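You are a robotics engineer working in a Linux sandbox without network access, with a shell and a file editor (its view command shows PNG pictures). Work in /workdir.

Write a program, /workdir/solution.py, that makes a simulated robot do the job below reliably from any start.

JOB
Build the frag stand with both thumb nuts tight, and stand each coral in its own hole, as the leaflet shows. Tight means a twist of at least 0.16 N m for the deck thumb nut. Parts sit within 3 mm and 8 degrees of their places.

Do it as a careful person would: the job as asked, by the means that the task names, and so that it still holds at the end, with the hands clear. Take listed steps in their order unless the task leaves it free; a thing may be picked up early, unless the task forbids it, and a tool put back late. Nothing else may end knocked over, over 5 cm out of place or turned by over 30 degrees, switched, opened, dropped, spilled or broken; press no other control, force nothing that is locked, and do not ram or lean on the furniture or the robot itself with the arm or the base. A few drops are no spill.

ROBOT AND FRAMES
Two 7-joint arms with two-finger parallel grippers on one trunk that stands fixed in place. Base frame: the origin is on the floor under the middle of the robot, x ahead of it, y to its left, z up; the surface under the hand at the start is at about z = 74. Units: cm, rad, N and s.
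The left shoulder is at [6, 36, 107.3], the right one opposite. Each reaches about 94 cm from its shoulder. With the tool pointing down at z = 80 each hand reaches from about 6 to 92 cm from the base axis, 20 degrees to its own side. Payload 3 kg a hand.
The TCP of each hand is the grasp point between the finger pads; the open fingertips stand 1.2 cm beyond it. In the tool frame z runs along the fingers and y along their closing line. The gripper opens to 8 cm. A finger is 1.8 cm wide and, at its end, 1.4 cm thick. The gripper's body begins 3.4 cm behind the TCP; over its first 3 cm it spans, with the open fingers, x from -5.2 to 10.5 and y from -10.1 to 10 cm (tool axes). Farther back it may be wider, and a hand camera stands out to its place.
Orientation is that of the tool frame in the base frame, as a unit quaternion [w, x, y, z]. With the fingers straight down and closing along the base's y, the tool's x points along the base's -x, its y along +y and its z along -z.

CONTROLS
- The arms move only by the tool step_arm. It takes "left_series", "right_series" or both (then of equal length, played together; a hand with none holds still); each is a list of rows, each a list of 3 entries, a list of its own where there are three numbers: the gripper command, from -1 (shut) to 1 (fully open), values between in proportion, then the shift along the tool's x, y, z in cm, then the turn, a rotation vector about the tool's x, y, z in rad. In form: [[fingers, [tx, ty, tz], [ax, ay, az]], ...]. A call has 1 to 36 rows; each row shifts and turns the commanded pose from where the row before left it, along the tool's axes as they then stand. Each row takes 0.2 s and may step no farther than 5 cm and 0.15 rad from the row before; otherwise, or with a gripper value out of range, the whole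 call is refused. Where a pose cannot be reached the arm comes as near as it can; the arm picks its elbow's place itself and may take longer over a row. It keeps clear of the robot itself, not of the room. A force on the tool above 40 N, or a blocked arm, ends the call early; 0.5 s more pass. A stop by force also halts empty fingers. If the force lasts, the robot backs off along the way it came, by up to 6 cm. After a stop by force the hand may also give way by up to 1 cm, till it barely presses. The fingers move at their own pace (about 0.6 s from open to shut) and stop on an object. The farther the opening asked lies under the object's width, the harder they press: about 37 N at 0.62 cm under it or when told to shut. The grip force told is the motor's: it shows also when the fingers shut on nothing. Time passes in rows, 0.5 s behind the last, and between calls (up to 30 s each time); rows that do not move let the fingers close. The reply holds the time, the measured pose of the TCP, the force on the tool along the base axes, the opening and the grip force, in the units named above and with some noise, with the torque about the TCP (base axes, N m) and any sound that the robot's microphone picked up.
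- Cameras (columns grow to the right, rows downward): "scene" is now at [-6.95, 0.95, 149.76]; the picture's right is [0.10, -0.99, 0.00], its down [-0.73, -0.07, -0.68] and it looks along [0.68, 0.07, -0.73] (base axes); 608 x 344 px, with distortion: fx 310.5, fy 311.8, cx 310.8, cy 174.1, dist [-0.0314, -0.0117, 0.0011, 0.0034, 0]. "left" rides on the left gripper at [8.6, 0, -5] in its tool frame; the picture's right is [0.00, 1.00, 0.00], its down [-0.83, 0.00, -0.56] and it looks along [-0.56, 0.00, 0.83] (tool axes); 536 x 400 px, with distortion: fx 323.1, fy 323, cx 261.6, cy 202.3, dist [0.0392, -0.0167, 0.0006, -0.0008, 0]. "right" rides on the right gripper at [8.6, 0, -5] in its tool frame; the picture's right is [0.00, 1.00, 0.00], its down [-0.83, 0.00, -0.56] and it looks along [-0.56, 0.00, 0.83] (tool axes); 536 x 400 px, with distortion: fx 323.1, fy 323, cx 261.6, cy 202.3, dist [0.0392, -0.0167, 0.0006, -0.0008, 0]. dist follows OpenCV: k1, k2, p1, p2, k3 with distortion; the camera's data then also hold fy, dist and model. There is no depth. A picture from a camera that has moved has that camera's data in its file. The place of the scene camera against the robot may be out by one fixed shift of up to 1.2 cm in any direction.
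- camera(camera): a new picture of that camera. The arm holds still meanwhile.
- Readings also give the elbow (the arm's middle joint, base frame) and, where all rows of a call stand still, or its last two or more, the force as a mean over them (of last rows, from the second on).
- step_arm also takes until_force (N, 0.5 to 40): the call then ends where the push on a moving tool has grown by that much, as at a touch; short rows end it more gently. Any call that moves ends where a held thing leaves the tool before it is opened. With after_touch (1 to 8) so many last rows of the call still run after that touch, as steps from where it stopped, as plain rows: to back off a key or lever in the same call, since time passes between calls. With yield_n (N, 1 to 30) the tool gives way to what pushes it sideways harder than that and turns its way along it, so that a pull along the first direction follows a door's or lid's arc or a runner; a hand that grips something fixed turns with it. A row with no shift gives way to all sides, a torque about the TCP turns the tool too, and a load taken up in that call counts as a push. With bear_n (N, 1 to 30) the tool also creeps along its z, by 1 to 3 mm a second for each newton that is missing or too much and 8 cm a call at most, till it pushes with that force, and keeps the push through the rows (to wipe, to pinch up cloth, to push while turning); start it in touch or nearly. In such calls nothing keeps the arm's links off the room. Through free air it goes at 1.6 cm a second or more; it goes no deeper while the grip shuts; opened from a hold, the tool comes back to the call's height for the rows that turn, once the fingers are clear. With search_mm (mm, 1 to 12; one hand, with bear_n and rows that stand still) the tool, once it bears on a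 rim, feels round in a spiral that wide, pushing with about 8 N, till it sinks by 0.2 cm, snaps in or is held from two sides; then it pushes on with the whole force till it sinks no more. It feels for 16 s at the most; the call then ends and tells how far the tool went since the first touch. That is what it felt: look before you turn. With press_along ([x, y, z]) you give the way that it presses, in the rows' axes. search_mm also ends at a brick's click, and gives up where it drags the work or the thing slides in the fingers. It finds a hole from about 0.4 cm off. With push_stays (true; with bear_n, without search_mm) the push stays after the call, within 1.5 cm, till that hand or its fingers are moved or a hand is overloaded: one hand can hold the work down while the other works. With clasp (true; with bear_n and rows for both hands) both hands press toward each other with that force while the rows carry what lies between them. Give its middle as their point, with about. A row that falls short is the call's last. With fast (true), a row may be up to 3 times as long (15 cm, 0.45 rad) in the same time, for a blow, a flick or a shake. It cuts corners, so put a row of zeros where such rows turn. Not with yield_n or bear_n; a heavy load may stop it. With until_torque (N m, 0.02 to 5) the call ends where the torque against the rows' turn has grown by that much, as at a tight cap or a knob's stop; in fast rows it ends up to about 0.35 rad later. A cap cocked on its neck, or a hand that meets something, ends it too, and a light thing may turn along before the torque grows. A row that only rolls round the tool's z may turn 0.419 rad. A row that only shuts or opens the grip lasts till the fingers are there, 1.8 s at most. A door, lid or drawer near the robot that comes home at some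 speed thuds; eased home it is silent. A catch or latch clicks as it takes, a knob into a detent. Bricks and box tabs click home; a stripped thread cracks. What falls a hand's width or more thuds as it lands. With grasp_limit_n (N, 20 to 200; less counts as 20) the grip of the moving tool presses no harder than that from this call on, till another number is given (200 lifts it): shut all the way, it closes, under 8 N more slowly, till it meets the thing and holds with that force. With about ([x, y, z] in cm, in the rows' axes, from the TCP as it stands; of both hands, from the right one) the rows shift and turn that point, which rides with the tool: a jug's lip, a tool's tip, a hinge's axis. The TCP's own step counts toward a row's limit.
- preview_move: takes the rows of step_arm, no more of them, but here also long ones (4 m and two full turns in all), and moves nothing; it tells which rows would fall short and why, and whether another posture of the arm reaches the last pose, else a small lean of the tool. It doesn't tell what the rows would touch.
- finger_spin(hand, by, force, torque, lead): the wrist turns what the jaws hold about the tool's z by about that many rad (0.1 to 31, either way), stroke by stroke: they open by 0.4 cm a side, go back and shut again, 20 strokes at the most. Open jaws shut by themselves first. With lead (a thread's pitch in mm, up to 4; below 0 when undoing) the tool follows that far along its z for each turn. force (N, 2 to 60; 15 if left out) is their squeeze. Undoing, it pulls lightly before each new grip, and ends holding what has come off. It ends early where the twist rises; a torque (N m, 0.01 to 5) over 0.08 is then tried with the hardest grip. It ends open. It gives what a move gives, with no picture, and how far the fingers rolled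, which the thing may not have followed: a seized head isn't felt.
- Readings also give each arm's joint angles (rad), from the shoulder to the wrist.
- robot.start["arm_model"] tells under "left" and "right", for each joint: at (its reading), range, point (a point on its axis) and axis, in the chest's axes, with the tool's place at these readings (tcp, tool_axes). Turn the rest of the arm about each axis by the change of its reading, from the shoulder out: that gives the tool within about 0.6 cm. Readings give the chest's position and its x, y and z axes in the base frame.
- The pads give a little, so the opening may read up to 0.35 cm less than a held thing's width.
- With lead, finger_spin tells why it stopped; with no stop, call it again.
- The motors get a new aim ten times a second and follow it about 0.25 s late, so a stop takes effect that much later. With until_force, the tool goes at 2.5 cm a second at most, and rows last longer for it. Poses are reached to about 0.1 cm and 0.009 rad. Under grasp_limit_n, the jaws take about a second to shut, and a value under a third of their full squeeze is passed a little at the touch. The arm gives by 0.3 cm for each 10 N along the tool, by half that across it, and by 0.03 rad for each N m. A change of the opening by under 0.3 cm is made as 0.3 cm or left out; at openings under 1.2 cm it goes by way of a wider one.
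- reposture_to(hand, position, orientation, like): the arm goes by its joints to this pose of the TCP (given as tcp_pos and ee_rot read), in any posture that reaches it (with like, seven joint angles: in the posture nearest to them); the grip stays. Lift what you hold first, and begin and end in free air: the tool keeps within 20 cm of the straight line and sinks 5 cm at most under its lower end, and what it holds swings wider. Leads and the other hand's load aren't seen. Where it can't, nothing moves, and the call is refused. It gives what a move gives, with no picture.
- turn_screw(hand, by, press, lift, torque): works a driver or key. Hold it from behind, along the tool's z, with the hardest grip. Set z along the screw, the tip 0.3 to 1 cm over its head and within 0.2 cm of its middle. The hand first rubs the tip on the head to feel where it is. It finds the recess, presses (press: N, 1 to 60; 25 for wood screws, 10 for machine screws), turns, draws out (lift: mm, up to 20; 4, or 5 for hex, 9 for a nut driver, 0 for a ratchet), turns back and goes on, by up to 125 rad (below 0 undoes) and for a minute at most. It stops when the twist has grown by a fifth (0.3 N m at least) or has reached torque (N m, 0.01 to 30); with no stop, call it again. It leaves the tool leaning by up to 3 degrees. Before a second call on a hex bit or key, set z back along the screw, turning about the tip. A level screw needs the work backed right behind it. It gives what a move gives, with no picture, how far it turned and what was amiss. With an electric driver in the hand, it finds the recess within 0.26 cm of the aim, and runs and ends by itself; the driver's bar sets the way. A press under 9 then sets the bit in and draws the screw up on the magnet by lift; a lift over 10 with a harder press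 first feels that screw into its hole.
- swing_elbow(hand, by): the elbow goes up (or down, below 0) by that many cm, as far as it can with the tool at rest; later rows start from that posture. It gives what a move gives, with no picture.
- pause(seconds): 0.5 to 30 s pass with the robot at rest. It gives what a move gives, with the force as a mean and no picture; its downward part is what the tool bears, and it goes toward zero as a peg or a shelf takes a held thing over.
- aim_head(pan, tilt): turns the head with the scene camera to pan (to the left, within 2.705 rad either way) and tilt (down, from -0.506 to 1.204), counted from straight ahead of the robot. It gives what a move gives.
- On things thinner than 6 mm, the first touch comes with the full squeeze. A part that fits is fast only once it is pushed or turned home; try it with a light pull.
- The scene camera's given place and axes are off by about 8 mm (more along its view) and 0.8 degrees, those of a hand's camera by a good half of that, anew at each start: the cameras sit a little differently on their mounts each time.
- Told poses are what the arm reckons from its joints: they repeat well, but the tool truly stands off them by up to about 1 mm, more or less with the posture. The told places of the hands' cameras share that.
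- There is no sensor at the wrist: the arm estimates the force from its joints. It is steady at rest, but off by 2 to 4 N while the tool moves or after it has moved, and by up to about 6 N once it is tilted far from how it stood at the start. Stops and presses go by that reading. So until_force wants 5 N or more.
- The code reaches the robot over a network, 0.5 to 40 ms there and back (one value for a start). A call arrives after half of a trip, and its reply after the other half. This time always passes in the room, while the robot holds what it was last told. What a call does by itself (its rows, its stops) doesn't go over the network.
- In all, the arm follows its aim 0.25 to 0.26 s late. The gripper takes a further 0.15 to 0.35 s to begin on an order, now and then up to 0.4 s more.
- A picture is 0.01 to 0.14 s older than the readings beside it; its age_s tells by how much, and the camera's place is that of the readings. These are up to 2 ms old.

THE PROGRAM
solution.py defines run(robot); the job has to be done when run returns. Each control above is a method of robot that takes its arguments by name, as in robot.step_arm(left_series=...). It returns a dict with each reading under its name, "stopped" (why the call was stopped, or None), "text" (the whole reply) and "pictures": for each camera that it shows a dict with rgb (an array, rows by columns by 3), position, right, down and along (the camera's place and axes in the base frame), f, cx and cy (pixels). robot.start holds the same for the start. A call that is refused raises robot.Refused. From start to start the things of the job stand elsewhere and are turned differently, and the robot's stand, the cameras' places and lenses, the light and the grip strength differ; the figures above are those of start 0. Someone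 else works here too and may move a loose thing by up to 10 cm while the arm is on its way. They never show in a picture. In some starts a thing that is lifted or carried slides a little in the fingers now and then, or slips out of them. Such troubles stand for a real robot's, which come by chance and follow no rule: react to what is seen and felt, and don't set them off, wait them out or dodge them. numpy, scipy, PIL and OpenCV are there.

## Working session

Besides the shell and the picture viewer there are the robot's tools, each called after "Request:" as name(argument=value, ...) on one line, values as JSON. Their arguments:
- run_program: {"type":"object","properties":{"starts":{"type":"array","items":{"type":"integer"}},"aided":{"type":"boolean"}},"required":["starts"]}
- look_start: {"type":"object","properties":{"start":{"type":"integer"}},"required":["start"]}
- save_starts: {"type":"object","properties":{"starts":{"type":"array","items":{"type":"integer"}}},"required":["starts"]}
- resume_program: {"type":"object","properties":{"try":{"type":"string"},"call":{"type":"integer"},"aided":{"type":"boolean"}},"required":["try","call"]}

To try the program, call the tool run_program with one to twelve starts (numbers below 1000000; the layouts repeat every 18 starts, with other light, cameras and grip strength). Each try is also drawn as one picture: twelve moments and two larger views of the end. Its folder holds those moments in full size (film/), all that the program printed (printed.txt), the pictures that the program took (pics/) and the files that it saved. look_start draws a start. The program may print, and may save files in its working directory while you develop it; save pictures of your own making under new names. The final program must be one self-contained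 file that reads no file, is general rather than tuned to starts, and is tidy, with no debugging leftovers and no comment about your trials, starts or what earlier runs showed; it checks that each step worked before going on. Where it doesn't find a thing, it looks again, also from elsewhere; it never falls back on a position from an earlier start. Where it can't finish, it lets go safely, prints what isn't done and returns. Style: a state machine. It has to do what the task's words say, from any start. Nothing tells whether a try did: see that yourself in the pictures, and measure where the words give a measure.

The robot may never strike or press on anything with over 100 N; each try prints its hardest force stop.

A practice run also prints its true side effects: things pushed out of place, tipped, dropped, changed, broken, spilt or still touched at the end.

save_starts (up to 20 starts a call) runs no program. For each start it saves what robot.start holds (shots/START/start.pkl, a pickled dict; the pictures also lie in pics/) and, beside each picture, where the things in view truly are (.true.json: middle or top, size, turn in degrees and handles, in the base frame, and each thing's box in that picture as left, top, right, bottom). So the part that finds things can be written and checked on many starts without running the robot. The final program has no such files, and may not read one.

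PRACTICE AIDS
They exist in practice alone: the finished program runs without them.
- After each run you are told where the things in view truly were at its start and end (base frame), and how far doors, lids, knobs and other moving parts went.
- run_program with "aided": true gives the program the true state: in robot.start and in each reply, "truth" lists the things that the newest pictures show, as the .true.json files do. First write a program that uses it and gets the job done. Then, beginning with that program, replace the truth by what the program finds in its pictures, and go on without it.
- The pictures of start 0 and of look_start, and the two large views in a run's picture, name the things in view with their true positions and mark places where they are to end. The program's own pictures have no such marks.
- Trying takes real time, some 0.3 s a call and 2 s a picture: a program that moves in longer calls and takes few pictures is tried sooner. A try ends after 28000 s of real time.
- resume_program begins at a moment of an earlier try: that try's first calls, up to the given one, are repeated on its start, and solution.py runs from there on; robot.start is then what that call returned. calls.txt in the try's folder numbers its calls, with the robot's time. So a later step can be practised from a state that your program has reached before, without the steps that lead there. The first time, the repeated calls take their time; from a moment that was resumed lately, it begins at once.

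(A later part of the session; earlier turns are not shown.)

```bash
cd /workdir && cat dev/p5_arm.py
```

```text
# ---------------------------------------------------------------- the arms

MOST_ROWS = 36


class Trouble(Exception):
    """A step did not go as it should."""


@dataclass
class Pose:
    """Place and axes of a tool."""
    place: np.ndarray
    axes: np.ndarray

    def moved(self, shift):
        return Pose(self.place + shift, self.axes)

    def raised(self, height):
        return self.moved(UP * height)

    def backed(self, distance):
        return self.moved(-distance * self.axes[:, 2])

    def carry(self, local):
        """Base-frame places of points in the tool frame."""
        return local @ self.axes.T + self.place

    def local(self, points):
        return (points - self.place) @ self.axes

    def lean_and_yaw(self):
        """The axes as a lean (a level rotation vector) after a yaw with the fingers down."""
        along = self.axes[:, 2]
        lean = unit(np.cross(-UP, along)) * math.acos(np.clip(-along[2], -1, 1))
        side = turn(-lean) @ self.axes[:, 1]
        return lean, math.atan2(-side[0], side[1])


def pose_at(x, y, z, yaw=0.0, pitch=0.0):
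    return Pose(np.array([x, y, z], float), pointing_down(yaw, pitch))


class Chain:
    """An arm's kinematics."""

    def __init__(self, start, hand):
        model, chest = start["arm_model"][hand], np.array(start["chest axes"], float)
        self.side = 1 if hand == "left" else -1
        self.at = np.array(model["at"])
        self.low, self.high = np.array(model["range"]).T
        self.points = np.array(model["point"]) @ chest + start["chest position"]
        self.axes = np.array(model["axis"]) @ chest
        self.tcp = np.array(model["tcp"]) @ chest + start["chest position"]
        self.tool = Rotation.from_matrix((np.array(model["tool_axes"]) @ chest).T).as_matrix()

    def bearing(self, place):
        return math.atan2(place[1] - self.points[0, 1], place[0] - self.points[0, 0])

    def yaw_of(self, pose, roll=None):
        """A pose's yaw, counted round the way on which the last joint is nearest to `roll`."""
        roll = (self.low[6] + self.high[6]) / 2 if roll is None else roll
        near = self.bearing(pose.place) + self.side * roll
        return near + wrap(pose.lean_and_yaw()[1] - near)

    def roll_of(self, pose):
        """About the last joint's angle at a pose."""
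        return self.side * (self.yaw_of(pose) - self.bearing(pose.place))

    def roll_left(self, roll):
        """How far the last joint can still turn a nut down."""
        return roll - self.low[6] if self.side > 0 else self.high[6] - roll

    def forward(self, angles):
        count = len(angles)
        spin, shift = np.tile(np.eye(3), (count, 1, 1)), np.zeros((count, 3))
        points, axes = np.empty((count, 7, 3)), np.empty((count, 7, 3))
        for i in range(7):
            points[:, i], axes[:, i] = spin @ self.points[i] + shift, spin @ self.axes[i]
            spin = spin @ turn((angles[:, i] - self.at[i])[:, None] * self.axes[i])
            shift = points[:, i] - spin @ self.points[i]
        return spin @ self.tcp + shift, spin @ self.tool, points, axes

    def solve(self, poses):
        """For each pose: whether it is well in reach, and the places of the wrist and the elbow."""
        places, goals = np.array([p.place for p in poses]), np.array([p.axes for p in poses])
        angles = np.array([[-self.side * self.bearing(p.place), 0.5, 0.0, 1.7, 0.0, 1.0, self.roll_of(p)]
                           for p in poses])
        low, high = self.low + [0.12, 0.12, 0.12, 0.58, 0.12, 0.12, 0.3], self.high - [*[0.12] * 6, 0.3]
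        for _ in range(16):
            tcp, tool, points, axes = self.forward(angles)
            error = np.c_[(places - tcp) / 30, turn_vector(goals @ tool.transpose(0, 2, 1))]
            jacobian = np.concatenate([np.cross(axes, tcp[:, None] - points) / 30, axes], axis=2)
            gram = jacobian.transpose(0, 2, 1) @ jacobian + 1e-3 * np.eye(6)
            step = (jacobian @ np.linalg.solve(gram, error[..., None]))[..., 0]
            angles = np.clip(angles + np.clip(step, -0.4, 0.4), low, high)
        return np.linalg.norm(error, axis=1) < 0.004, points[:, 5], points[:, 3]

    def legs(self, stops, roll, step, angle):
        """The poses along each leg of a way, turning as the last joint allows; it begins at `roll`."""
        legs, yaw0 = [], self.yaw_of(stops[0], roll)
        for start, end in zip(stops, stops[1:]):
            lean0, lean1, yaw1 = start.lean_and_yaw()[0], end.lean_and_yaw()[0], self.yaw_of(end)
            if abs(wrap(yaw1 - yaw0)) + abs(self.bearing(end.place) - self.bearing(start.place)) < 0.25:
                yaw1 = yaw0 + wrap(yaw1 - yaw0)
            count = max(1, math.ceil(np.linalg.norm(end.place - start.place) / step),
                        math.ceil((np.linalg.norm(lean1 - lean0) + abs(yaw1 - yaw0)) / angle))
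            legs.append([Pose(start.place + t * (end.place - start.place),
                              turn(lean0 + t * (lean1 - lean0)) @ pointing_down(yaw0 + t * (yaw1 - yaw0)))
                         for t in np.arange(1, count + 1) / count])
            yaw0 = yaw1
        return legs


class Arm:
    """One arm: its readings, the pose that it was told, and its moves."""

    def __init__(self, robot, hand):
        self.robot, self.hand = robot, hand
        self.chain = Chain(robot.start, hand)
        self.mount = np.zeros(6)
        self.gain = np.full(3, 1 / 255, np.float32)
        self.read(robot.start)
        self.aim, self.opening = self.pose, self.width
        self.parked = False

    def read(self, reply):
        w, x, y, z = reply[self.hand + "_ee_rot"]
        self.pose = Pose(np.array(reply[self.hand + "_tcp_pos"], float), Rotation.from_quat([x, y, z, w]).as_matrix())
        self.width = reply[self.hand + "_width"]
        self.twist = reply[self.hand + "_ft_torque"][2]
        self.joints = reply[self.hand + "_joint angles"]
        self.roll = self.joints[6]
        self.stopped = reply["stopped"] or ""

    def settle(self, reply, exact=True):
        """Take a move's reply, and keep track of the pose that the arm now aims at."""
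        self.read(reply)
        slip = turn_vector(self.pose.axes @ self.aim.axes.T)
        drift = self.pose.place - self.aim.place
        if self.stopped or not exact or np.linalg.norm(drift) > 0.3 or np.linalg.norm(slip) > 0.03:
            self.aim = self.pose
        else:
            self.aim = Pose(self.aim.place + 0.25 * drift, turn(0.25 * slip) @ self.aim.axes)

    def series(self, poses):
        """The rows that lead from the aim through poses, under their name."""
        fingers = float(np.clip(self.opening / 4 - 1, -1, 1))
        return {self.hand + "_series": [[fingers, a.local(b.place).tolist(), turn_vector(a.axes.T @ b.axes).tolist()]
                                        for a, b in zip([self.aim, *poses], poses)]}

    def route(self, waypoints, step=4.5):
        """One pose for each row of a move through waypoints, with a rest at each corner."""
        legs = self.chain.legs([self.aim, *waypoints], self.roll, step, 0.145)
        return [pose for leg in legs for pose in leg + leg[-1:]][:-1]

    def play(self, poses, exact=True, **options):
        reply = self.robot.step_arm(**self.series(poses), **options)
        self.aim = poses[-1]
        self.settle(reply, exact)

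    def can_follow(self, waypoints):
        """Whether the arm, in its present posture, would get through waypoints."""
        poses = self.route(waypoints)
        poses = poses[::-math.ceil(len(poses) / MOST_ROWS)][::-1]
        return "every row is in reach" in self.robot.preview_move(**self.series(poses))["text"]

    def untwist(self):
        """In free air, bring the upper arm back to its plain posture."""
        if abs(self.joints[2]) > 0.3:
            x, y, z, w = Rotation.from_matrix(self.aim.axes).as_quat().tolist()
            plain = [-self.chain.side * self.chain.bearing(self.aim.place), -0.6, 0.0, 2.7, 0.0, 1.0, self.chain.roll_of(self.aim)]
            self.settle(self.robot.reposture_to(hand=self.hand, position=self.aim.place.tolist(),
                                                orientation=[w, x, y, z], like=plain), exact=False)

    def move(self, *waypoints, step=4.5, opening=None):
        """Go through waypoints in free air."""
        self.opening = self.opening if opening is None else opening
        poses = self.route(waypoints, step)
        for first in range(0, len(poses), MOST_ROWS):
            batch = poses[first:first + MOST_ROWS]
            self.play(batch)
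            if self.stopped or np.linalg.norm(self.pose.place - batch[-1].place) > 0.8:
                raise Trouble(f"the {self.hand} arm did not get there: {self.stopped or 'out of reach'}")

    def trim(self, pose, within=0.08):
        """Work off what a move has left of its sideways error."""
        for _ in range(3):
            miss, slip = pose.place - self.pose.place, turn_vector(pose.axes @ self.pose.axes.T)
            if np.linalg.norm(miss[:2]) < within and abs(miss[2]) < 2 * within and np.linalg.norm(slip) < within / 8:
                return
            self.play([Pose(self.aim.place + 0.8 * miss, turn(0.7 * slip) @ self.aim.axes)])

    def feel(self, pose, force, step):
        """Go slowly towards a pose until the tool meets a force; tells whether it got there."""
        poses = self.route([pose], step)
        for first in range(0, len(poses), MOST_ROWS):
            self.play(poses[first:first + MOST_ROWS], until_force=force)
            if self.stopped:
                return False
        return True

    def lower(self, depth, expected):
        """Go down by up to a depth until the tool bears; an unexpected stop has to come twice."""
        bottom = self.aim.raised(-depth)
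        for _ in range(4):
            before = self.pose.place[2]
            if self.feel(bottom, 5.0, 0.22) or expected() or before - self.pose.place[2] < 0.15:
                return

    def rise(self, height):
        """Go straight up, gently at first."""
        top = self.aim.raised(height)
        if not self.feel(self.aim.raised(2.5), 12.0, 0.5):
            raise Trouble(f"the {self.hand} hand did not come up freely: {self.stopped}")
        self.move(top, step=2.5)

    def screw(self, angle, lead):
        """Roll round the tool's z, following a lead per rad; tells whether the roll was free."""
        count = math.ceil(abs(angle) / 0.41)
        poses = [Pose(self.aim.carry(UP * lead * a), self.aim.axes @ turn(UP * a)) for a in np.linspace(0, angle, count + 1)[1:]]
        if poses:
            self.play(poses, **({"until_torque": 0.25} if lead else {}))
        return not self.stopped

    def bear(self, force, **options):
        """Press straight down."""
        self.play([self.aim] * 4, exact=False, bear_n=force, press_along=(-self.pose.axes[2]).tolist(), **options)

    def grip(self, opening):
        self.opening = opening
        self.play([self.aim])

    def look(self, solids):
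        """A picture from this hand; `solids` are the things known to hide the table."""
        picture = self.robot.camera(camera=self.hand)["pictures"][self.hand]
        view = View(picture, self.hand, self.mount, self.pose.place, self.pose.axes, self.width)
        if not self.mount.any():
            view.correct(margin=18)
        view.balance(solids, self.gain)
        self.gain = view.gain
        return view


def move_together(arms, waypoints):
    """Move both arms at once, each through its own waypoints."""
    routes = [arm.route(way) for arm, way in zip(arms, waypoints)]
    length = max(map(len, routes))
    routes = [route + route[-1:] * (length - len(route)) for route in routes]
    for first in range(0, length, MOST_ROWS):
        batches = [route[first:first + MOST_ROWS] for route in routes]
        reply = arms[0].robot.step_arm(**arms[0].series(batches[0]), **arms[1].series(batches[1]))
        for arm, batch in zip(arms, batches):
            arm.aim = batch[-1]
            arm.settle(reply)
        if reply["stopped"]:
            raise Trouble(f"the arms were stopped: {reply['stopped']}")
```

```bash
cd /workdir && cat dev/p6_plan.py
```

```text
# ---------------------------------------------------------------- room to move

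# Palm, its upper half, the plug on its back, the camera with its bracket, and the wrist.
HAND_BOXES = [((-2.05, -10.2, -6.7), (2.05, 10.2, -3.4)), ((-3.2, -10.4, -11.5), (3.2, 10.4, -6.7)),
              ((-5.2, -1.9, -9.0), (-2.0, 1.9, -4.4)), ((7.0, -1.5, -6.6), (10.5, 1.5, -4.8)),
              ((2.0, -2.4, -10.0), (11.2, 2.4, -6.6)), ((-4.6, -4.6, -22.0), (4.6, 4.6, -11.5))]
ARM_RADIUS = 7.5


def solid_gaps(beyond):
    """Distance from a solid, given the distances beyond its faces; below zero inside."""
    return np.sqrt(sum(np.maximum(values, 0) ** 2 for values in beyond)) + np.minimum(np.maximum.reduce(beyond), 0)


def box_gaps(points, boxes):
    """Distance of points from the nearest of some boxes."""
    points, gaps = np.moveaxis(points, -1, 0), np.inf
    for low, high in boxes:
        gaps = np.minimum(gaps, solid_gaps([np.maximum(a - values, values - b) for values, a, b in zip(points, low, high)]))
    return gaps


def edge_points(corners, pitch):
    """Points along the closed line through some corners."""
    return np.concatenate([np.linspace(a, b, int(np.linalg.norm(b - a) / pitch) + 2)
                           for a, b in zip(corners, np.roll(corners, -1, axis=0))])


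def hand_points(pose, opening, load=()):
    """Points along the edges of a hand and of the boxes of its load."""
    loops = ((0, 1, 3, 2), (4, 5, 7, 6), (0, 4), (1, 5), (2, 6), (3, 7))
    return pose.carry(np.concatenate([edge_points(box_corners(*box)[list(loop)], 0.9)
                                      for box in finger_boxes(opening) + HAND_BOXES + list(load) for loop in loops]))


class Room:
    """What a hand has to keep clear of; the plate that holds `site` may be come close to."""

    def __init__(self, scenery, bodies, site, extra):
        self.leaflet, self.slabs = scenery.leaflet, []
        points = [body.skin() for body in bodies] + list(extra)
        points += [scenery.base.points([(u, v, z) for z in np.arange(STUD_TOP, BASE_TOP, -0.7)]) + spoke
                   for u, v in STUDS for spoke in ring(4) * STUD_RADIUS
                   if site is None or np.linalg.norm((scenery.base.at(u, v) - site)[:2]) > 1.0]
        for plate, half, under in scenery.slabs():
            holds = site is not None and abs(site[2] - plate.top) < 1.8 and (abs(plate.local(site)[:2]) < half).all()
            top = plate.top - 1.2 * holds
            self.slabs.append((plate, [((-half[0], -half[1], min(under, top)), (*half, top))]))
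            points.append(edge_points(plate.box(half, under, top)[[1, 3, 7, 5]], 0.6))
        if self.leaflet:
            points.append(edge_points(scenery.solids()[-1][[0, 1, 4, 3]], 1.0))
        self.points = np.concatenate(points).astype(np.float32)
        self.tree = spatial.cKDTree(self.points)

    def distance(self, points):
        """Distance of points from the table, the plates and the leaflet."""
        gaps = (points[..., 2] - TABLE - 0.15) * 3
        for plate, box in self.slabs:
            gaps = np.minimum(gaps, box_gaps(plate.local(points), box))
        if self.leaflet:
            u, v, z = np.moveaxis(self.leaflet.local(points), -1, 0)
            front = ((z - TABLE) * LEAFLET_DEPTH - v * (LEAFLET_TOP - TABLE)) / math.hypot(LEAFLET_DEPTH, LEAFLET_TOP - TABLE)
            gaps = np.minimum(gaps, solid_gaps([np.maximum.reduce([front, z - LEAFLET_TOP, v - 20.0]), abs(u) - LEAFLET_HALF]) - 0.3)
        return gaps

    def clearance(self, poses, opening, load=()):
        """For each pose the least gap between the room and the hand with the boxes of its load."""
        places = np.array([pose.place for pose in poses], np.float32)
        axes = np.array([pose.axes for pose in poses], np.float32)
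        boxes = finger_boxes(opening) + HAND_BOXES + list(load)
        corners = np.concatenate([box_corners(*box) for box in boxes])
        gaps = self.distance(corners @ axes.transpose(0, 2, 1) + places[:, None]).min(axis=1)
        reach = 22.0 if load else 16.0
        near = self.points[((self.points > places.min(axis=0) - reach) & (self.points < places.max(axis=0) + reach)).all(axis=1)]
        return np.minimum(gaps, box_gaps((near - places[:, None]) @ axes, boxes).min(axis=1, initial=9.0))

    def reaches(self, arm, poses):
        """Which poses an arm reaches with its links clear of the room."""
        reached, wrists, elbows = arm.chain.solve(poses)
        flanges = np.array([pose.carry(np.array([0.0, 0.0, -20.7])) for pose in poses])
        links = np.stack([flanges, wrists, (2 * wrists + elbows) / 3, (wrists + 2 * elbows) / 3], axis=1)
        gaps = np.minimum.reduce([self.distance(links), links[..., 2] - TABLE - 1, self.tree.query(links)[0]])
        return reached & (gaps.min(axis=1) > ARM_RADIUS)

    def way(self, arm, goal, opening, load=()):
        """Waypoints of a free move to a goal: straight if that is clear, else higher and nearer the robot."""
        start = arm.aim
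        margin = min(1.8, self.clearance([start, goal], opening, load).min() - 0.2)
        straight = arm.chain.legs([start, goal], arm.roll, 1.5, 0.1)[0]
        if margin > 0.5 and self.clearance(straight, opening, load).min() > margin and self.reaches(arm, straight).all():
            return [goal]
        options = []
        for rise, limit in sorted(itertools.product((0, 3, 6, 10, 15, 22, 30), (99, 66, 54, 44)), key=lambda c: c[0] - c[1] / 4):
            z = min(start.place[2], goal.place[2]) + rise
            high = [pose.raised(max(0.0, z - pose.place[2])) for pose in (start, goal)]
            near = [pose.moved([min(0.0, limit - pose.place[0]), 0.0, 0.0]) for pose in high]
            level = [high[0], *near, high[1]]
            poses = sum(arm.chain.legs(level, arm.roll, 1.5, 0.1), high[:1])
            gap = self.clearance(poses, opening, load).min()
            if gap > 0.6:
                options.append((max(0.0, 1.8 - gap) + 3 * (1 - self.reaches(arm, poses).mean()), level))
                if options[-1][0] == 0:
                    break
        if not options:
            raise Trouble(f"the {arm.hand} arm finds no free way")
        stops = [start, *min(options, key=lambda option: option[0])[1], goal]
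        return [b for a, b in zip(stops, stops[1:]) if np.linalg.norm(b.place - a.place) + abs(b.axes - a.axes).sum() > 0.05] or [goal]


# ---------------------------------------------------------------- grips

def frame(axis, line):
    """Axes that begin with a given one and go on as nearly along a line as they can."""
    second = unit(line - axis * (line @ axis))
    return np.c_[axis, second, np.cross(axis, second)]


@dataclass(eq=False)
class Grip:
    """How a part sits in a hand: its foot and its axis in the tool frame."""
    foot: np.ndarray
    axis: np.ndarray
    width: float
    cost: float = 0.0
    deep: bool = False

    @property
    def lean(self):
        """The axis's lean from -z towards x, in whole degrees."""
        return round(math.degrees(math.atan2(self.axis[0], -self.axis[2])))

    def body(self, part, pose):
        return Body(part.kind, part.colour, pose.carry(self.foot), pose.axes @ self.axis)

    def pose(self, body, closing):
        """The tool's pose for this grip on a body, with the fingers closing about along a line."""
        axes = frame(body.axis, closing) @ frame(self.axis, np.eye(3)[1]).T
        return Pose(body.foot - axes @ self.foot, axes)

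    def as_seen(self, body, pose):
        return replace(self, foot=pose.local(body.foot), axis=body.axis @ pose.axes)

    def as_taken(self, body, pose):
        """This grip as it comes out when the fingers shut on a body and centre it."""
        seen = self.as_seen(body, pose)
        return replace(self, foot=seen.foot * [1, 0, 1], axis=unit(seen.axis * [1, 0, 1]))

    def boxes(self, part):
        """The held part's extent in the tool frame."""
        if part.kind == "deck":
            return [(self.foot - [*DECK_HALF, THICK], self.foot + [*DECK_HALF, 0.0])]
        skin = Body(part.kind, part.colour, self.foot, self.axis).skin()
        return [(skin.min(axis=0), skin.max(axis=0))]


def grip_at(height, x, z, degrees, width, cost, deep=False):
    """The grip that has the point at a height on the part's axis at (x, z) in the tool frame."""
    axis = np.array([math.sin(math.radians(degrees)), 0.0, -math.cos(math.radians(degrees))])
    return Grip(np.array([x, 0.0, z]) - axis * height, axis, width, cost, deep)


def setting_grips(kind):
    """Grips from above that leave a part's lower end free; corals are taken by the disc of the plug."""
    if kind == "deck":
        return [grip_at(0.4, x, z, 0, 5.0, abs(x) / 4 + z - 0.3) for z in (0.3, 1.0) for x in (0, 2.3, -2.3, 4.6, -4.6)]
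    grips = []
    for degrees in (0, 10, -10, 20, -20, 32, -32, 44, -44, 53):
        sin, cos, cost = abs(math.sin(math.radians(degrees))), math.cos(math.radians(degrees)), abs(degrees) / 30
        if kind == "spacer":
            grips.append(grip_at(3.0, 0.0, 0.1, degrees, 2.15, cost))
        elif kind == "nut":
            grips.append(grip_at(1.1, 0.0, 0.6 + 0.5 * sin, degrees, 2.4, cost))
        else:
            deep = abs(degrees) > 25
            z = 1.2 - ((0.7 if deep else 0.25) - 0.6 * sin) / cos
            z = max(z, 0.9 if deep else 1.09) if kind == "branch" else z
            grips.append(grip_at(2.0, -0.3 * np.sign(degrees), z, degrees, 2.85, cost + deep, deep))
    return grips


def offering_grips(kind):
    """Grips on the lower end of a part that lies, which leave room for a setting grip."""
    grips = []
    for degrees, z in itertools.product((90, -90, 110, -110, 130, -130, 155, -155, 180), (0.3, 0.75)):
        spread = 0.9 * (abs(math.sin(math.radians(degrees))) + abs(math.cos(math.radians(degrees))))
        cost = abs(abs(degrees) - 110) / 100 + z
        if kind == "nut":
            grips.append(grip_at(1.1, 0.0, z + 0.1, degrees, 2.4, cost))
        else:
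            limit, width = (1.8, 2.15) if kind == "spacer" else (1.4, 1.08)
            grips.append(grip_at(limit - spread + (z - 0.3) * abs(math.cos(math.radians(degrees))), 0.0, z, degrees, width, cost))
    return sorted(grips, key=lambda grip: grip.cost)


def shifting_grips(kind):
    """Grips on the thick of a part that lies, good only to lay it down elsewhere."""
    height, width = {"spacer": (2.0, 2.15), "nut": (1.1, 2.4)}.get(kind, (2.0, 2.85))
    return [grip_at(height, x, z, sign * degrees, width, abs(x) + z / 2 + abs(degrees - 90) / 100)
            for z in (0.3, 0.8) for x in (0.0, 0.5, -0.5) for degrees in (90, 70, 110, 50, 130) for sign in (1, -1)]


@dataclass
class Stance:
    """A pose for a grip, the opening that there is room for, and how much speaks against them."""
    pose: Pose
    opening: float
    cost: float


HOVER, SLACK = 7.0, 1.6


def stances(arm, grip, body, room, slacks, closings=None, way_out=np.zeros(3)):
    """All ways in which an arm can come down to a grip on a body, and go up again."""
    if closings is None:
        closings = ring(36)[:, :2] @ frame(body.axis, UP if body.tilt > 0.3 else heading(0.0)).T[1:]
    poses = [pose for pose in (grip.pose(body, closing) for closing in closings) if pose.axes[2, 2] < -0.45]
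    if poses:
        reached = room.reaches(arm, poses + [pose.raised(HOVER) for pose in poses]).reshape(2, -1).all(axis=0)
        poses = list(itertools.compress(poses, reached))
    shifts = [UP * z for z in (0.0, 1.0, 2.5, 5.0)] + [way_out * t + UP * 0.2 for t in (0.5, 1.0) if way_out.any()]
    found = {}
    for squeeze, slack in enumerate(slacks):
        tight = [k for k in range(len(poses)) if k not in found or found[k].cost > 0.4 * squeeze + 0.3]
        if not tight:
            break
        gaps = room.clearance([poses[k].moved(shift) for k in tight for shift in shifts], grip.width + slack)
        for k, gap in zip(tight, gaps.reshape(len(tight), -1).min(axis=1)):
            cost = 0.4 * squeeze + 3 * max(0.0, 1.0 - gap) ** 2 + 0.6 * (1 + poses[k].axes[2, 2])
            if gap > 0.03 and (k not in found or cost < found[k].cost):
                found[k] = Stance(poses[k], grip.width + slack, cost)
    return list(found.values())


def meeting(giver, taker, part, offered, room):
    """Where one hand presents a part and how the other takes it: both poses and the taker's grip."""
    held = hand_points(Pose(np.zeros(3), np.eye(3)), offered.width + 1.0)
    body = Body(part.kind, part.colour, offered.foot, offered.axis)
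    level = np.cross(offered.axis, [0.0, 1.0, 0.0])
    for grip in setting_grips(part.kind)[:5]:
        options = []
        for closing in (np.eye(3)[1], -np.eye(3)[1], level, -level):
            taken = grip.pose(body, closing)
            local = taken.local(held)
            fingers = finger_boxes(grip.width) + finger_boxes(grip.width + SLACK)
            if box_gaps(local, fingers).min() < 0.1 or box_gaps(local, HAND_BOXES).min() < 0.8:
                continue
            half = math.acos(np.clip(taken.axes[2, 2], -1, 1)) / 2
            for x, y, z, swing, share, yaw in itertools.product(
                    (50, 42), (0, 12, -12), (92, 98), (0.0, 0.4, -0.4), (1.0, 0.7, 1.3), (-math.pi / 2, math.pi / 2)):
                axes = turn(UP * swing) @ turn([-giver.chain.side * half * share, 0.0, 0.0]) @ pointing_down(yaw)
                first = Pose(np.array([x, y, z], float), axes)
                second = Pose(first.carry(taken.place), axes @ taken.axes)
                if (first.axes[1, 2] - second.axes[1, 2]) * taker.chain.side > 1.6 * math.sin(half):
                    cost = abs(share - 1) + abs(swing) + abs(y) / 30 + z / 15 - x / 30 - 0.3 * second.axes[2, 0]
                    options.append((cost, first, second))
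        options = sorted(options, key=lambda option: option[0])[:240]
        if options:
            _, firsts, seconds = zip(*options)
            backs = [pose.moved(-HOVER * pose.axes[:, 2]) for pose in seconds]
            good = room.reaches(giver, firsts) & room.reaches(taker, seconds) & room.reaches(taker, backs)
            for k in np.flatnonzero(good):
                if room.clearance([firsts[k], seconds[k]], 8.0).min() > 2.5:
                    return firsts[k], seconds[k], grip
    return None


# ---------------------------------------------------------------- what goes where

@dataclass(frozen=True)
class Part:
    """A part of the kit, its place on the base, and its foot's height there and on first touch."""
    kind: str
    colour: str
    u: float
    v: float
    level: float
    entry: float

    def __str__(self):
        return f"{self.colour} {self.kind}" + " coral" * (self.kind in CORALS)


NUT_START, NUT_TIGHT = 82.35, DECK_TOP
PARTS = (
    *(Part("spacer", "black", u, v, BASE_TOP, STUD_TOP) for u, v in STUDS),
    Part("deck", "white", 0.0, STUDS[0][1], DECK_TOP - THICK, STUD_TOP),
    *(Part("nut", "blue", u, v, NUT_TIGHT, STUD_TOP) for u, v in STUDS),
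    *(Part("branch", colour, u, STUDS[0][1], DECK_TOP - STEM, DECK_TOP)
      for colour, (u, _) in zip(("purple", "green", "pink", "blue", "yellow"), DECK_HOLES)),
    *(Part(kind, colour, u, v, BASE_TOP - STEM, BASE_TOP)
      for kind, colour, (u, v) in zip(("dome", "polyp") * 3, ("red", "green", "teal", "orange", "yellow", "purple"), BASE_HOLES)))
DECK = PARTS[2]
AWKWARD, LYING = 5.0, 0.9


@dataclass(eq=False)
class Seat:
    """Where a part is to be set down: on a plate, or with no plate on the table at (u, v)."""
    plate: Plate
    u: float
    v: float
    level: float
    entry: float
    axis: tuple = (0.0, 0.0, 1.0)
    final: bool = False

    @property
    def depth(self):
        return self.entry - self.level

    def body(self, part):
        foot = self.plate.at(self.u, self.v, self.level) if self.plate else np.array([self.u, self.v, self.level])
        return Body(part.kind, part.colour, foot, np.array(self.axis))


@dataclass
class Errand:
    """A plan for moving one part."""
    part: Part
    body: Body
    arm: Arm
    grip: Grip
    pick: Stance
    seat: Seat
    cost: float
    meeting: tuple = None
    put: Stance = None
    views: list = field(default_factory=list)
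    tries: int = 0


@dataclass
class World:
    """The large things, the loose parts' bodies, and the parts that are in place."""
    scenery: Scenery
    loose: dict
    done: set

    def home(self, part):
        level = NUT_START if part.kind == "nut" and part not in self.done else part.level
        return Seat(self.scenery.base, part.u, part.v, level, part.entry, final=True)

    def body(self, part):
        if part in self.done:
            return self.home(part).body(part)
        if part is DECK:
            deck = self.scenery.deck
            return Body(part.kind, part.colour, deck.at(0.0, 0.0, deck.top - THICK), UP)
        return self.loose[part]

    def bodies(self, but=None):
        return [self.body(part) for part in (*self.loose, *self.done) if part is not DECK and part is not but]

    def knows(self, part):
        return part in self.done or part in self.loose or part is DECK and self.scenery.deck is not None

    def waiting(self):
        return [part for part in PARTS if part not in self.done]

    def single_out(self, views, part):
        """Mask in pictures the other things that have a part's colour."""
        for view in views:
            view.mask([body.skin() for body in self.bodies(part) if body.colour == part.colour])

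    def room(self, but=None, site=None, extra=()):
        scenery = replace(self.scenery, deck=None, rest=None) if but is DECK else self.scenery
        return Room(scenery, self.bodies(but), site, extra)

    def with_part(self, part, body):
        """This world with a loose part elsewhere, or without it."""
        loose = {other: known for other, known in {**self.loose, part: body}.items() if known}
        return World(self.scenery, loose, self.done)

    def before(self, part):
        """This world as it will be when a part's turn has come."""
        done = self.done | set(PARTS[:PARTS.index(part)])
        scenery = replace(self.scenery, deck=mounted_deck(self.scenery.base)) if DECK in done else self.scenery
        return World(scenery, {other: body for other, body in self.loose.items() if other not in done}, done)

    def way_out(self, body):
        """The level shift that frees a lying body from under the edge of a plate."""
        shift = np.zeros(3)
        for plate, half, _ in self.scenery.slabs() if body.tilt > 0 else ():
            skin, middle = plate.local(body.skin()), plate.local(body.middle)
            under = (abs(skin[:, :2]) < np.add(half, 0.1)).all(axis=1) & (skin[:, 2] < plate.top - 0.6)
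            if under.any() and middle[2] < plate.top:
                k = np.argmax(abs(middle[:2]) - half)
                sign = np.sign(middle[k])
                shift += plate.axes[:, k] * sign * (half[k] + 0.3 - (skin[under, k] * sign).min())
        return shift

    def picks(self, arm, part, grip, body):
        on_plate = body.tilt == 0 and body.foot[2] > TABLE + 0.3 and part is not DECK
        if on_plate and grip.deep:
            return []
        closings = self.scenery.deck.axes[:, 1] * [[1], [-1]] if part is DECK else None
        room = self.room(part, body.foot if on_plate else None)
        return stances(arm, grip, body, room, (SLACK, 0.9, 0.36), closings, self.way_out(body))

    def puts(self, arm, part, grip, seat):
        closings = seat.plate.axes[:, 1] * [[1], [-1]] if part is DECK else None
        body = seat.body(part)
        found = stances(arm, grip, body, self.room(part, body.foot), (0.9, 0.45), closings)
        if part.kind == "nut" and seat.final:
            return [put for put in found if grip.lean == 0 and arm.chain.roll_left(arm.chain.roll_of(put.pose)) > 3.0]
        return found

    def direct(self, arms, part, seat, grips=None, shunned=()):
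        """The best way for one hand to take a part to a seat, or None."""
        best, body = None, self.body(part)
        for grip, arm in itertools.product(grips or setting_grips(part.kind), arms):
            cost = grip.cost + max(0.0, -arm.chain.side * body.foot[1]) / 40 + 0.2 * arm.parked
            cost += 1.5 * shunned.count((arm.hand, grip.lean))
            if best and cost > best.cost - 0.1:
                continue
            picks = self.picks(arm, part, grip, body)
            for pick, put in itertools.product(picks, picks and self.puts(arm, part, grip, seat)):
                first, second = arm.chain.roll_of(pick.pose), arm.chain.roll_of(put.pose)
                total = cost + pick.cost + put.cost + 0.08 * (abs(first - arm.roll) + abs(second - first))
                if not best or total < best.cost:
                    best = Errand(part, body, arm, grip, pick, seat, total)
        return best

    def offers(self, arms, part, grips, shunned=()):
        """Ways to pick up a lying part by its lower end, the best first."""
        body, options = self.body(part), []
        ends = [body, body.placed(body.middle, -body.axis)] if part.kind == "spacer" else [body]
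        for grip, arm, end in itertools.product(grips, arms, ends):
            cost = grip.cost + max(0.0, -arm.chain.side * body.foot[1]) / 40 + 1.5 * shunned.count((arm.hand, grip.lean))
            options += [Errand(part, end, arm, grip, pick, None, cost + pick.cost)
                        for pick in sorted(self.picks(arm, part, grip, end), key=lambda pick: pick.cost)[:1]]
        return sorted(options, key=lambda option: option.cost)

    def by_both_hands(self, arms, part, shunned=()):
        """The best way to pick up a lying part and pass it on the right way up, or None."""
        for errand in self.offers(arms, part, offering_grips(part.kind), shunned)[:8]:
            taker = arms[1 - arms.index(errand.arm)]
            errand.meeting = meeting(errand.arm, taker, part, errand.grip, self.room(part))
            if errand.meeting:
                return errand
        return None

    def ranked(self, part, seats):
        """The free ones of some spare seats, the roomy and handy ones first."""
        others = np.array([body.middle[:2] for body in self.bodies(part)] + [[0.0, 0.0]])

        def crowding(seat):
            place = seat.body(part).middle
            gap = np.linalg.norm(others - place[:2], axis=1).min()
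            handy = np.linalg.norm(place - self.home(part).body(part).foot) + 2 * abs(place[0] - 58)
            aside = abs(self.scenery.base.local(place)[0])
            return math.inf if gap < 4.5 else handy / 8 - 1.5 * min(gap, 10) - min(aside, 26) / 3

        return sorted((seat for seat in seats if crowding(seat) < math.inf), key=crowding)

    def table_seats(self, part, axis):
        """Free places on the table, among the things that stand on it."""
        level = TABLE - (0.0 if part is DECK else Body(part.kind, part.colour, np.zeros(3), axis).skin()[:, 2].min())
        known = np.concatenate(self.scenery.solids() + [body.spine() for body in self.bodies(part)])
        hull, room = cv2.convexHull(known[:, :2].astype(np.float32)), self.room(part)
        return self.ranked(part, [
            Seat(None, x, y, level, level, tuple(axis)) for x in range(44, 80, 3) for y in range(-48, 49, 3)
            if cv2.pointPolygonTest(hull, (x, y), True) > 2 and room.distance(np.array([x, y, TABLE + 2.5])) > 4.5])

    def spare_seats(self, part):
        """Where a part can stand for a while: a coral in a rack, the deck on its rest."""
        racks, rest = self.scenery.racks, self.scenery.rest
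        if part is DECK:
            return [Seat(rest, 0.0, 0.0, rest.top, rest.top)]
        holes = [Seat(rack, u, v, RACK_TOP - STEM, RACK_TOP) for rack in racks for u, v in RACK_HOLES]
        return self.ranked(part, holes * (part.kind in CORALS)) or self.table_seats(part, UP)

    def open_pose(self, arm, part, grip):
        """A pose from which a hand, leaning as it does, can take its load straight down to the table; or None."""
        room, load = self.room(), grip.boxes(part)
        for seat in self.table_seats(part, UP)[:60]:
            for angle in np.arange(12) * math.tau / 12:
                pose = Pose(np.array([seat.u, seat.v, TABLE]), turn(UP * angle) @ arm.pose.axes)
                lowest = min(pose.carry(box_corners(*box))[:, 2].min() for box in load + finger_boxes(arm.width))
                poses = [pose.raised(TABLE - lowest + z) for z in (1.0, 3.0, 5.0, HOVER)]
                if room.clearance(poses, arm.width + 1.5, load).min() > 1.5 and room.reaches(arm, poses).all():
                    return poses[-1]
        return None

    def good_seats(self, arms, part):
        """Spare seats from which a part can later be put in its place."""
        for seat in self.spare_seats(part)[:10]:
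            later = self.with_part(part, seat.body(part)).before(part) if part is not DECK else None
            errand = later and later.direct(arms, part, later.home(part))
            if part is DECK or errand and errand.cost < AWKWARD:
                yield seat

    def open_seats(self, arms, part, axis):
        """Places on the table where a lying part could be picked up by its lower end with ease."""
        grips = [grip for grip in offering_grips(part.kind) if 0 < grip.lean < 150]
        for seat in self.table_seats(part, axis)[:30]:
            offers = self.with_part(part, seat.body(part)).offers(arms, part, grips)
            if offers and offers[0].cost < 2.0:
                yield seat

    def aside(self, arms, part, shunned=()):
        """A way to bring a part to where it stands upright and handy, or a step towards that, or None."""
        body = self.body(part)
        if body.tilt < LYING:
            errands = (self.direct(arms, part, seat, None, shunned) for seat in self.good_seats(arms, part))
            return next(filter(None, errands), None)
        errand = self.by_both_hands(arms, part, shunned)
        if errand and errand.cost < 2.5:
            return errand
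        shifts = (self.direct(arms, part, seat, shifting_grips(part.kind), shunned)
                  for seat in itertools.islice(self.open_seats(arms, part, body.axis), 3))
        shift = next(filter(None, shifts), None)
        return shift if shift and (not errand or shift.cost < errand.cost - 1) else errand

    def next_errand(self, arms, shunned, settled):
        """First set up what lies or will be hard to get at; then take the next part to its place.

        `settled` holds the parts that have been weighed up for that since they last moved.
        """
        waiting = self.waiting()
        for part in sorted((part for part in waiting if part in self.loose), key=lambda part: self.loose[part].tilt == 0):
            if part not in settled:
                later = self.before(part)
                errand = self.loose[part].tilt == 0 and later.direct(arms, part, later.home(part))
                effort = errand.pick.cost + errand.grip.cost if errand else math.inf
                other = effort > 2.0 and self.aside(arms, part, shunned[part])
                if other and other.cost < effort - 1:
                    return other
                settled.add(part)
        part = waiting[0]
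        errand = self.direct(arms, part, self.home(part), None, shunned[part])
        if errand:
            return errand
        place = self.body(part).middle
        near = sorted((body.gap(place), PARTS.index(other)) for other, body in self.loose.items())
        errands = (self.aside(arms, PARTS[k], shunned[PARTS[k]]) for gap, k in near if gap < 16)
        return next(filter(None, errands), None)
```

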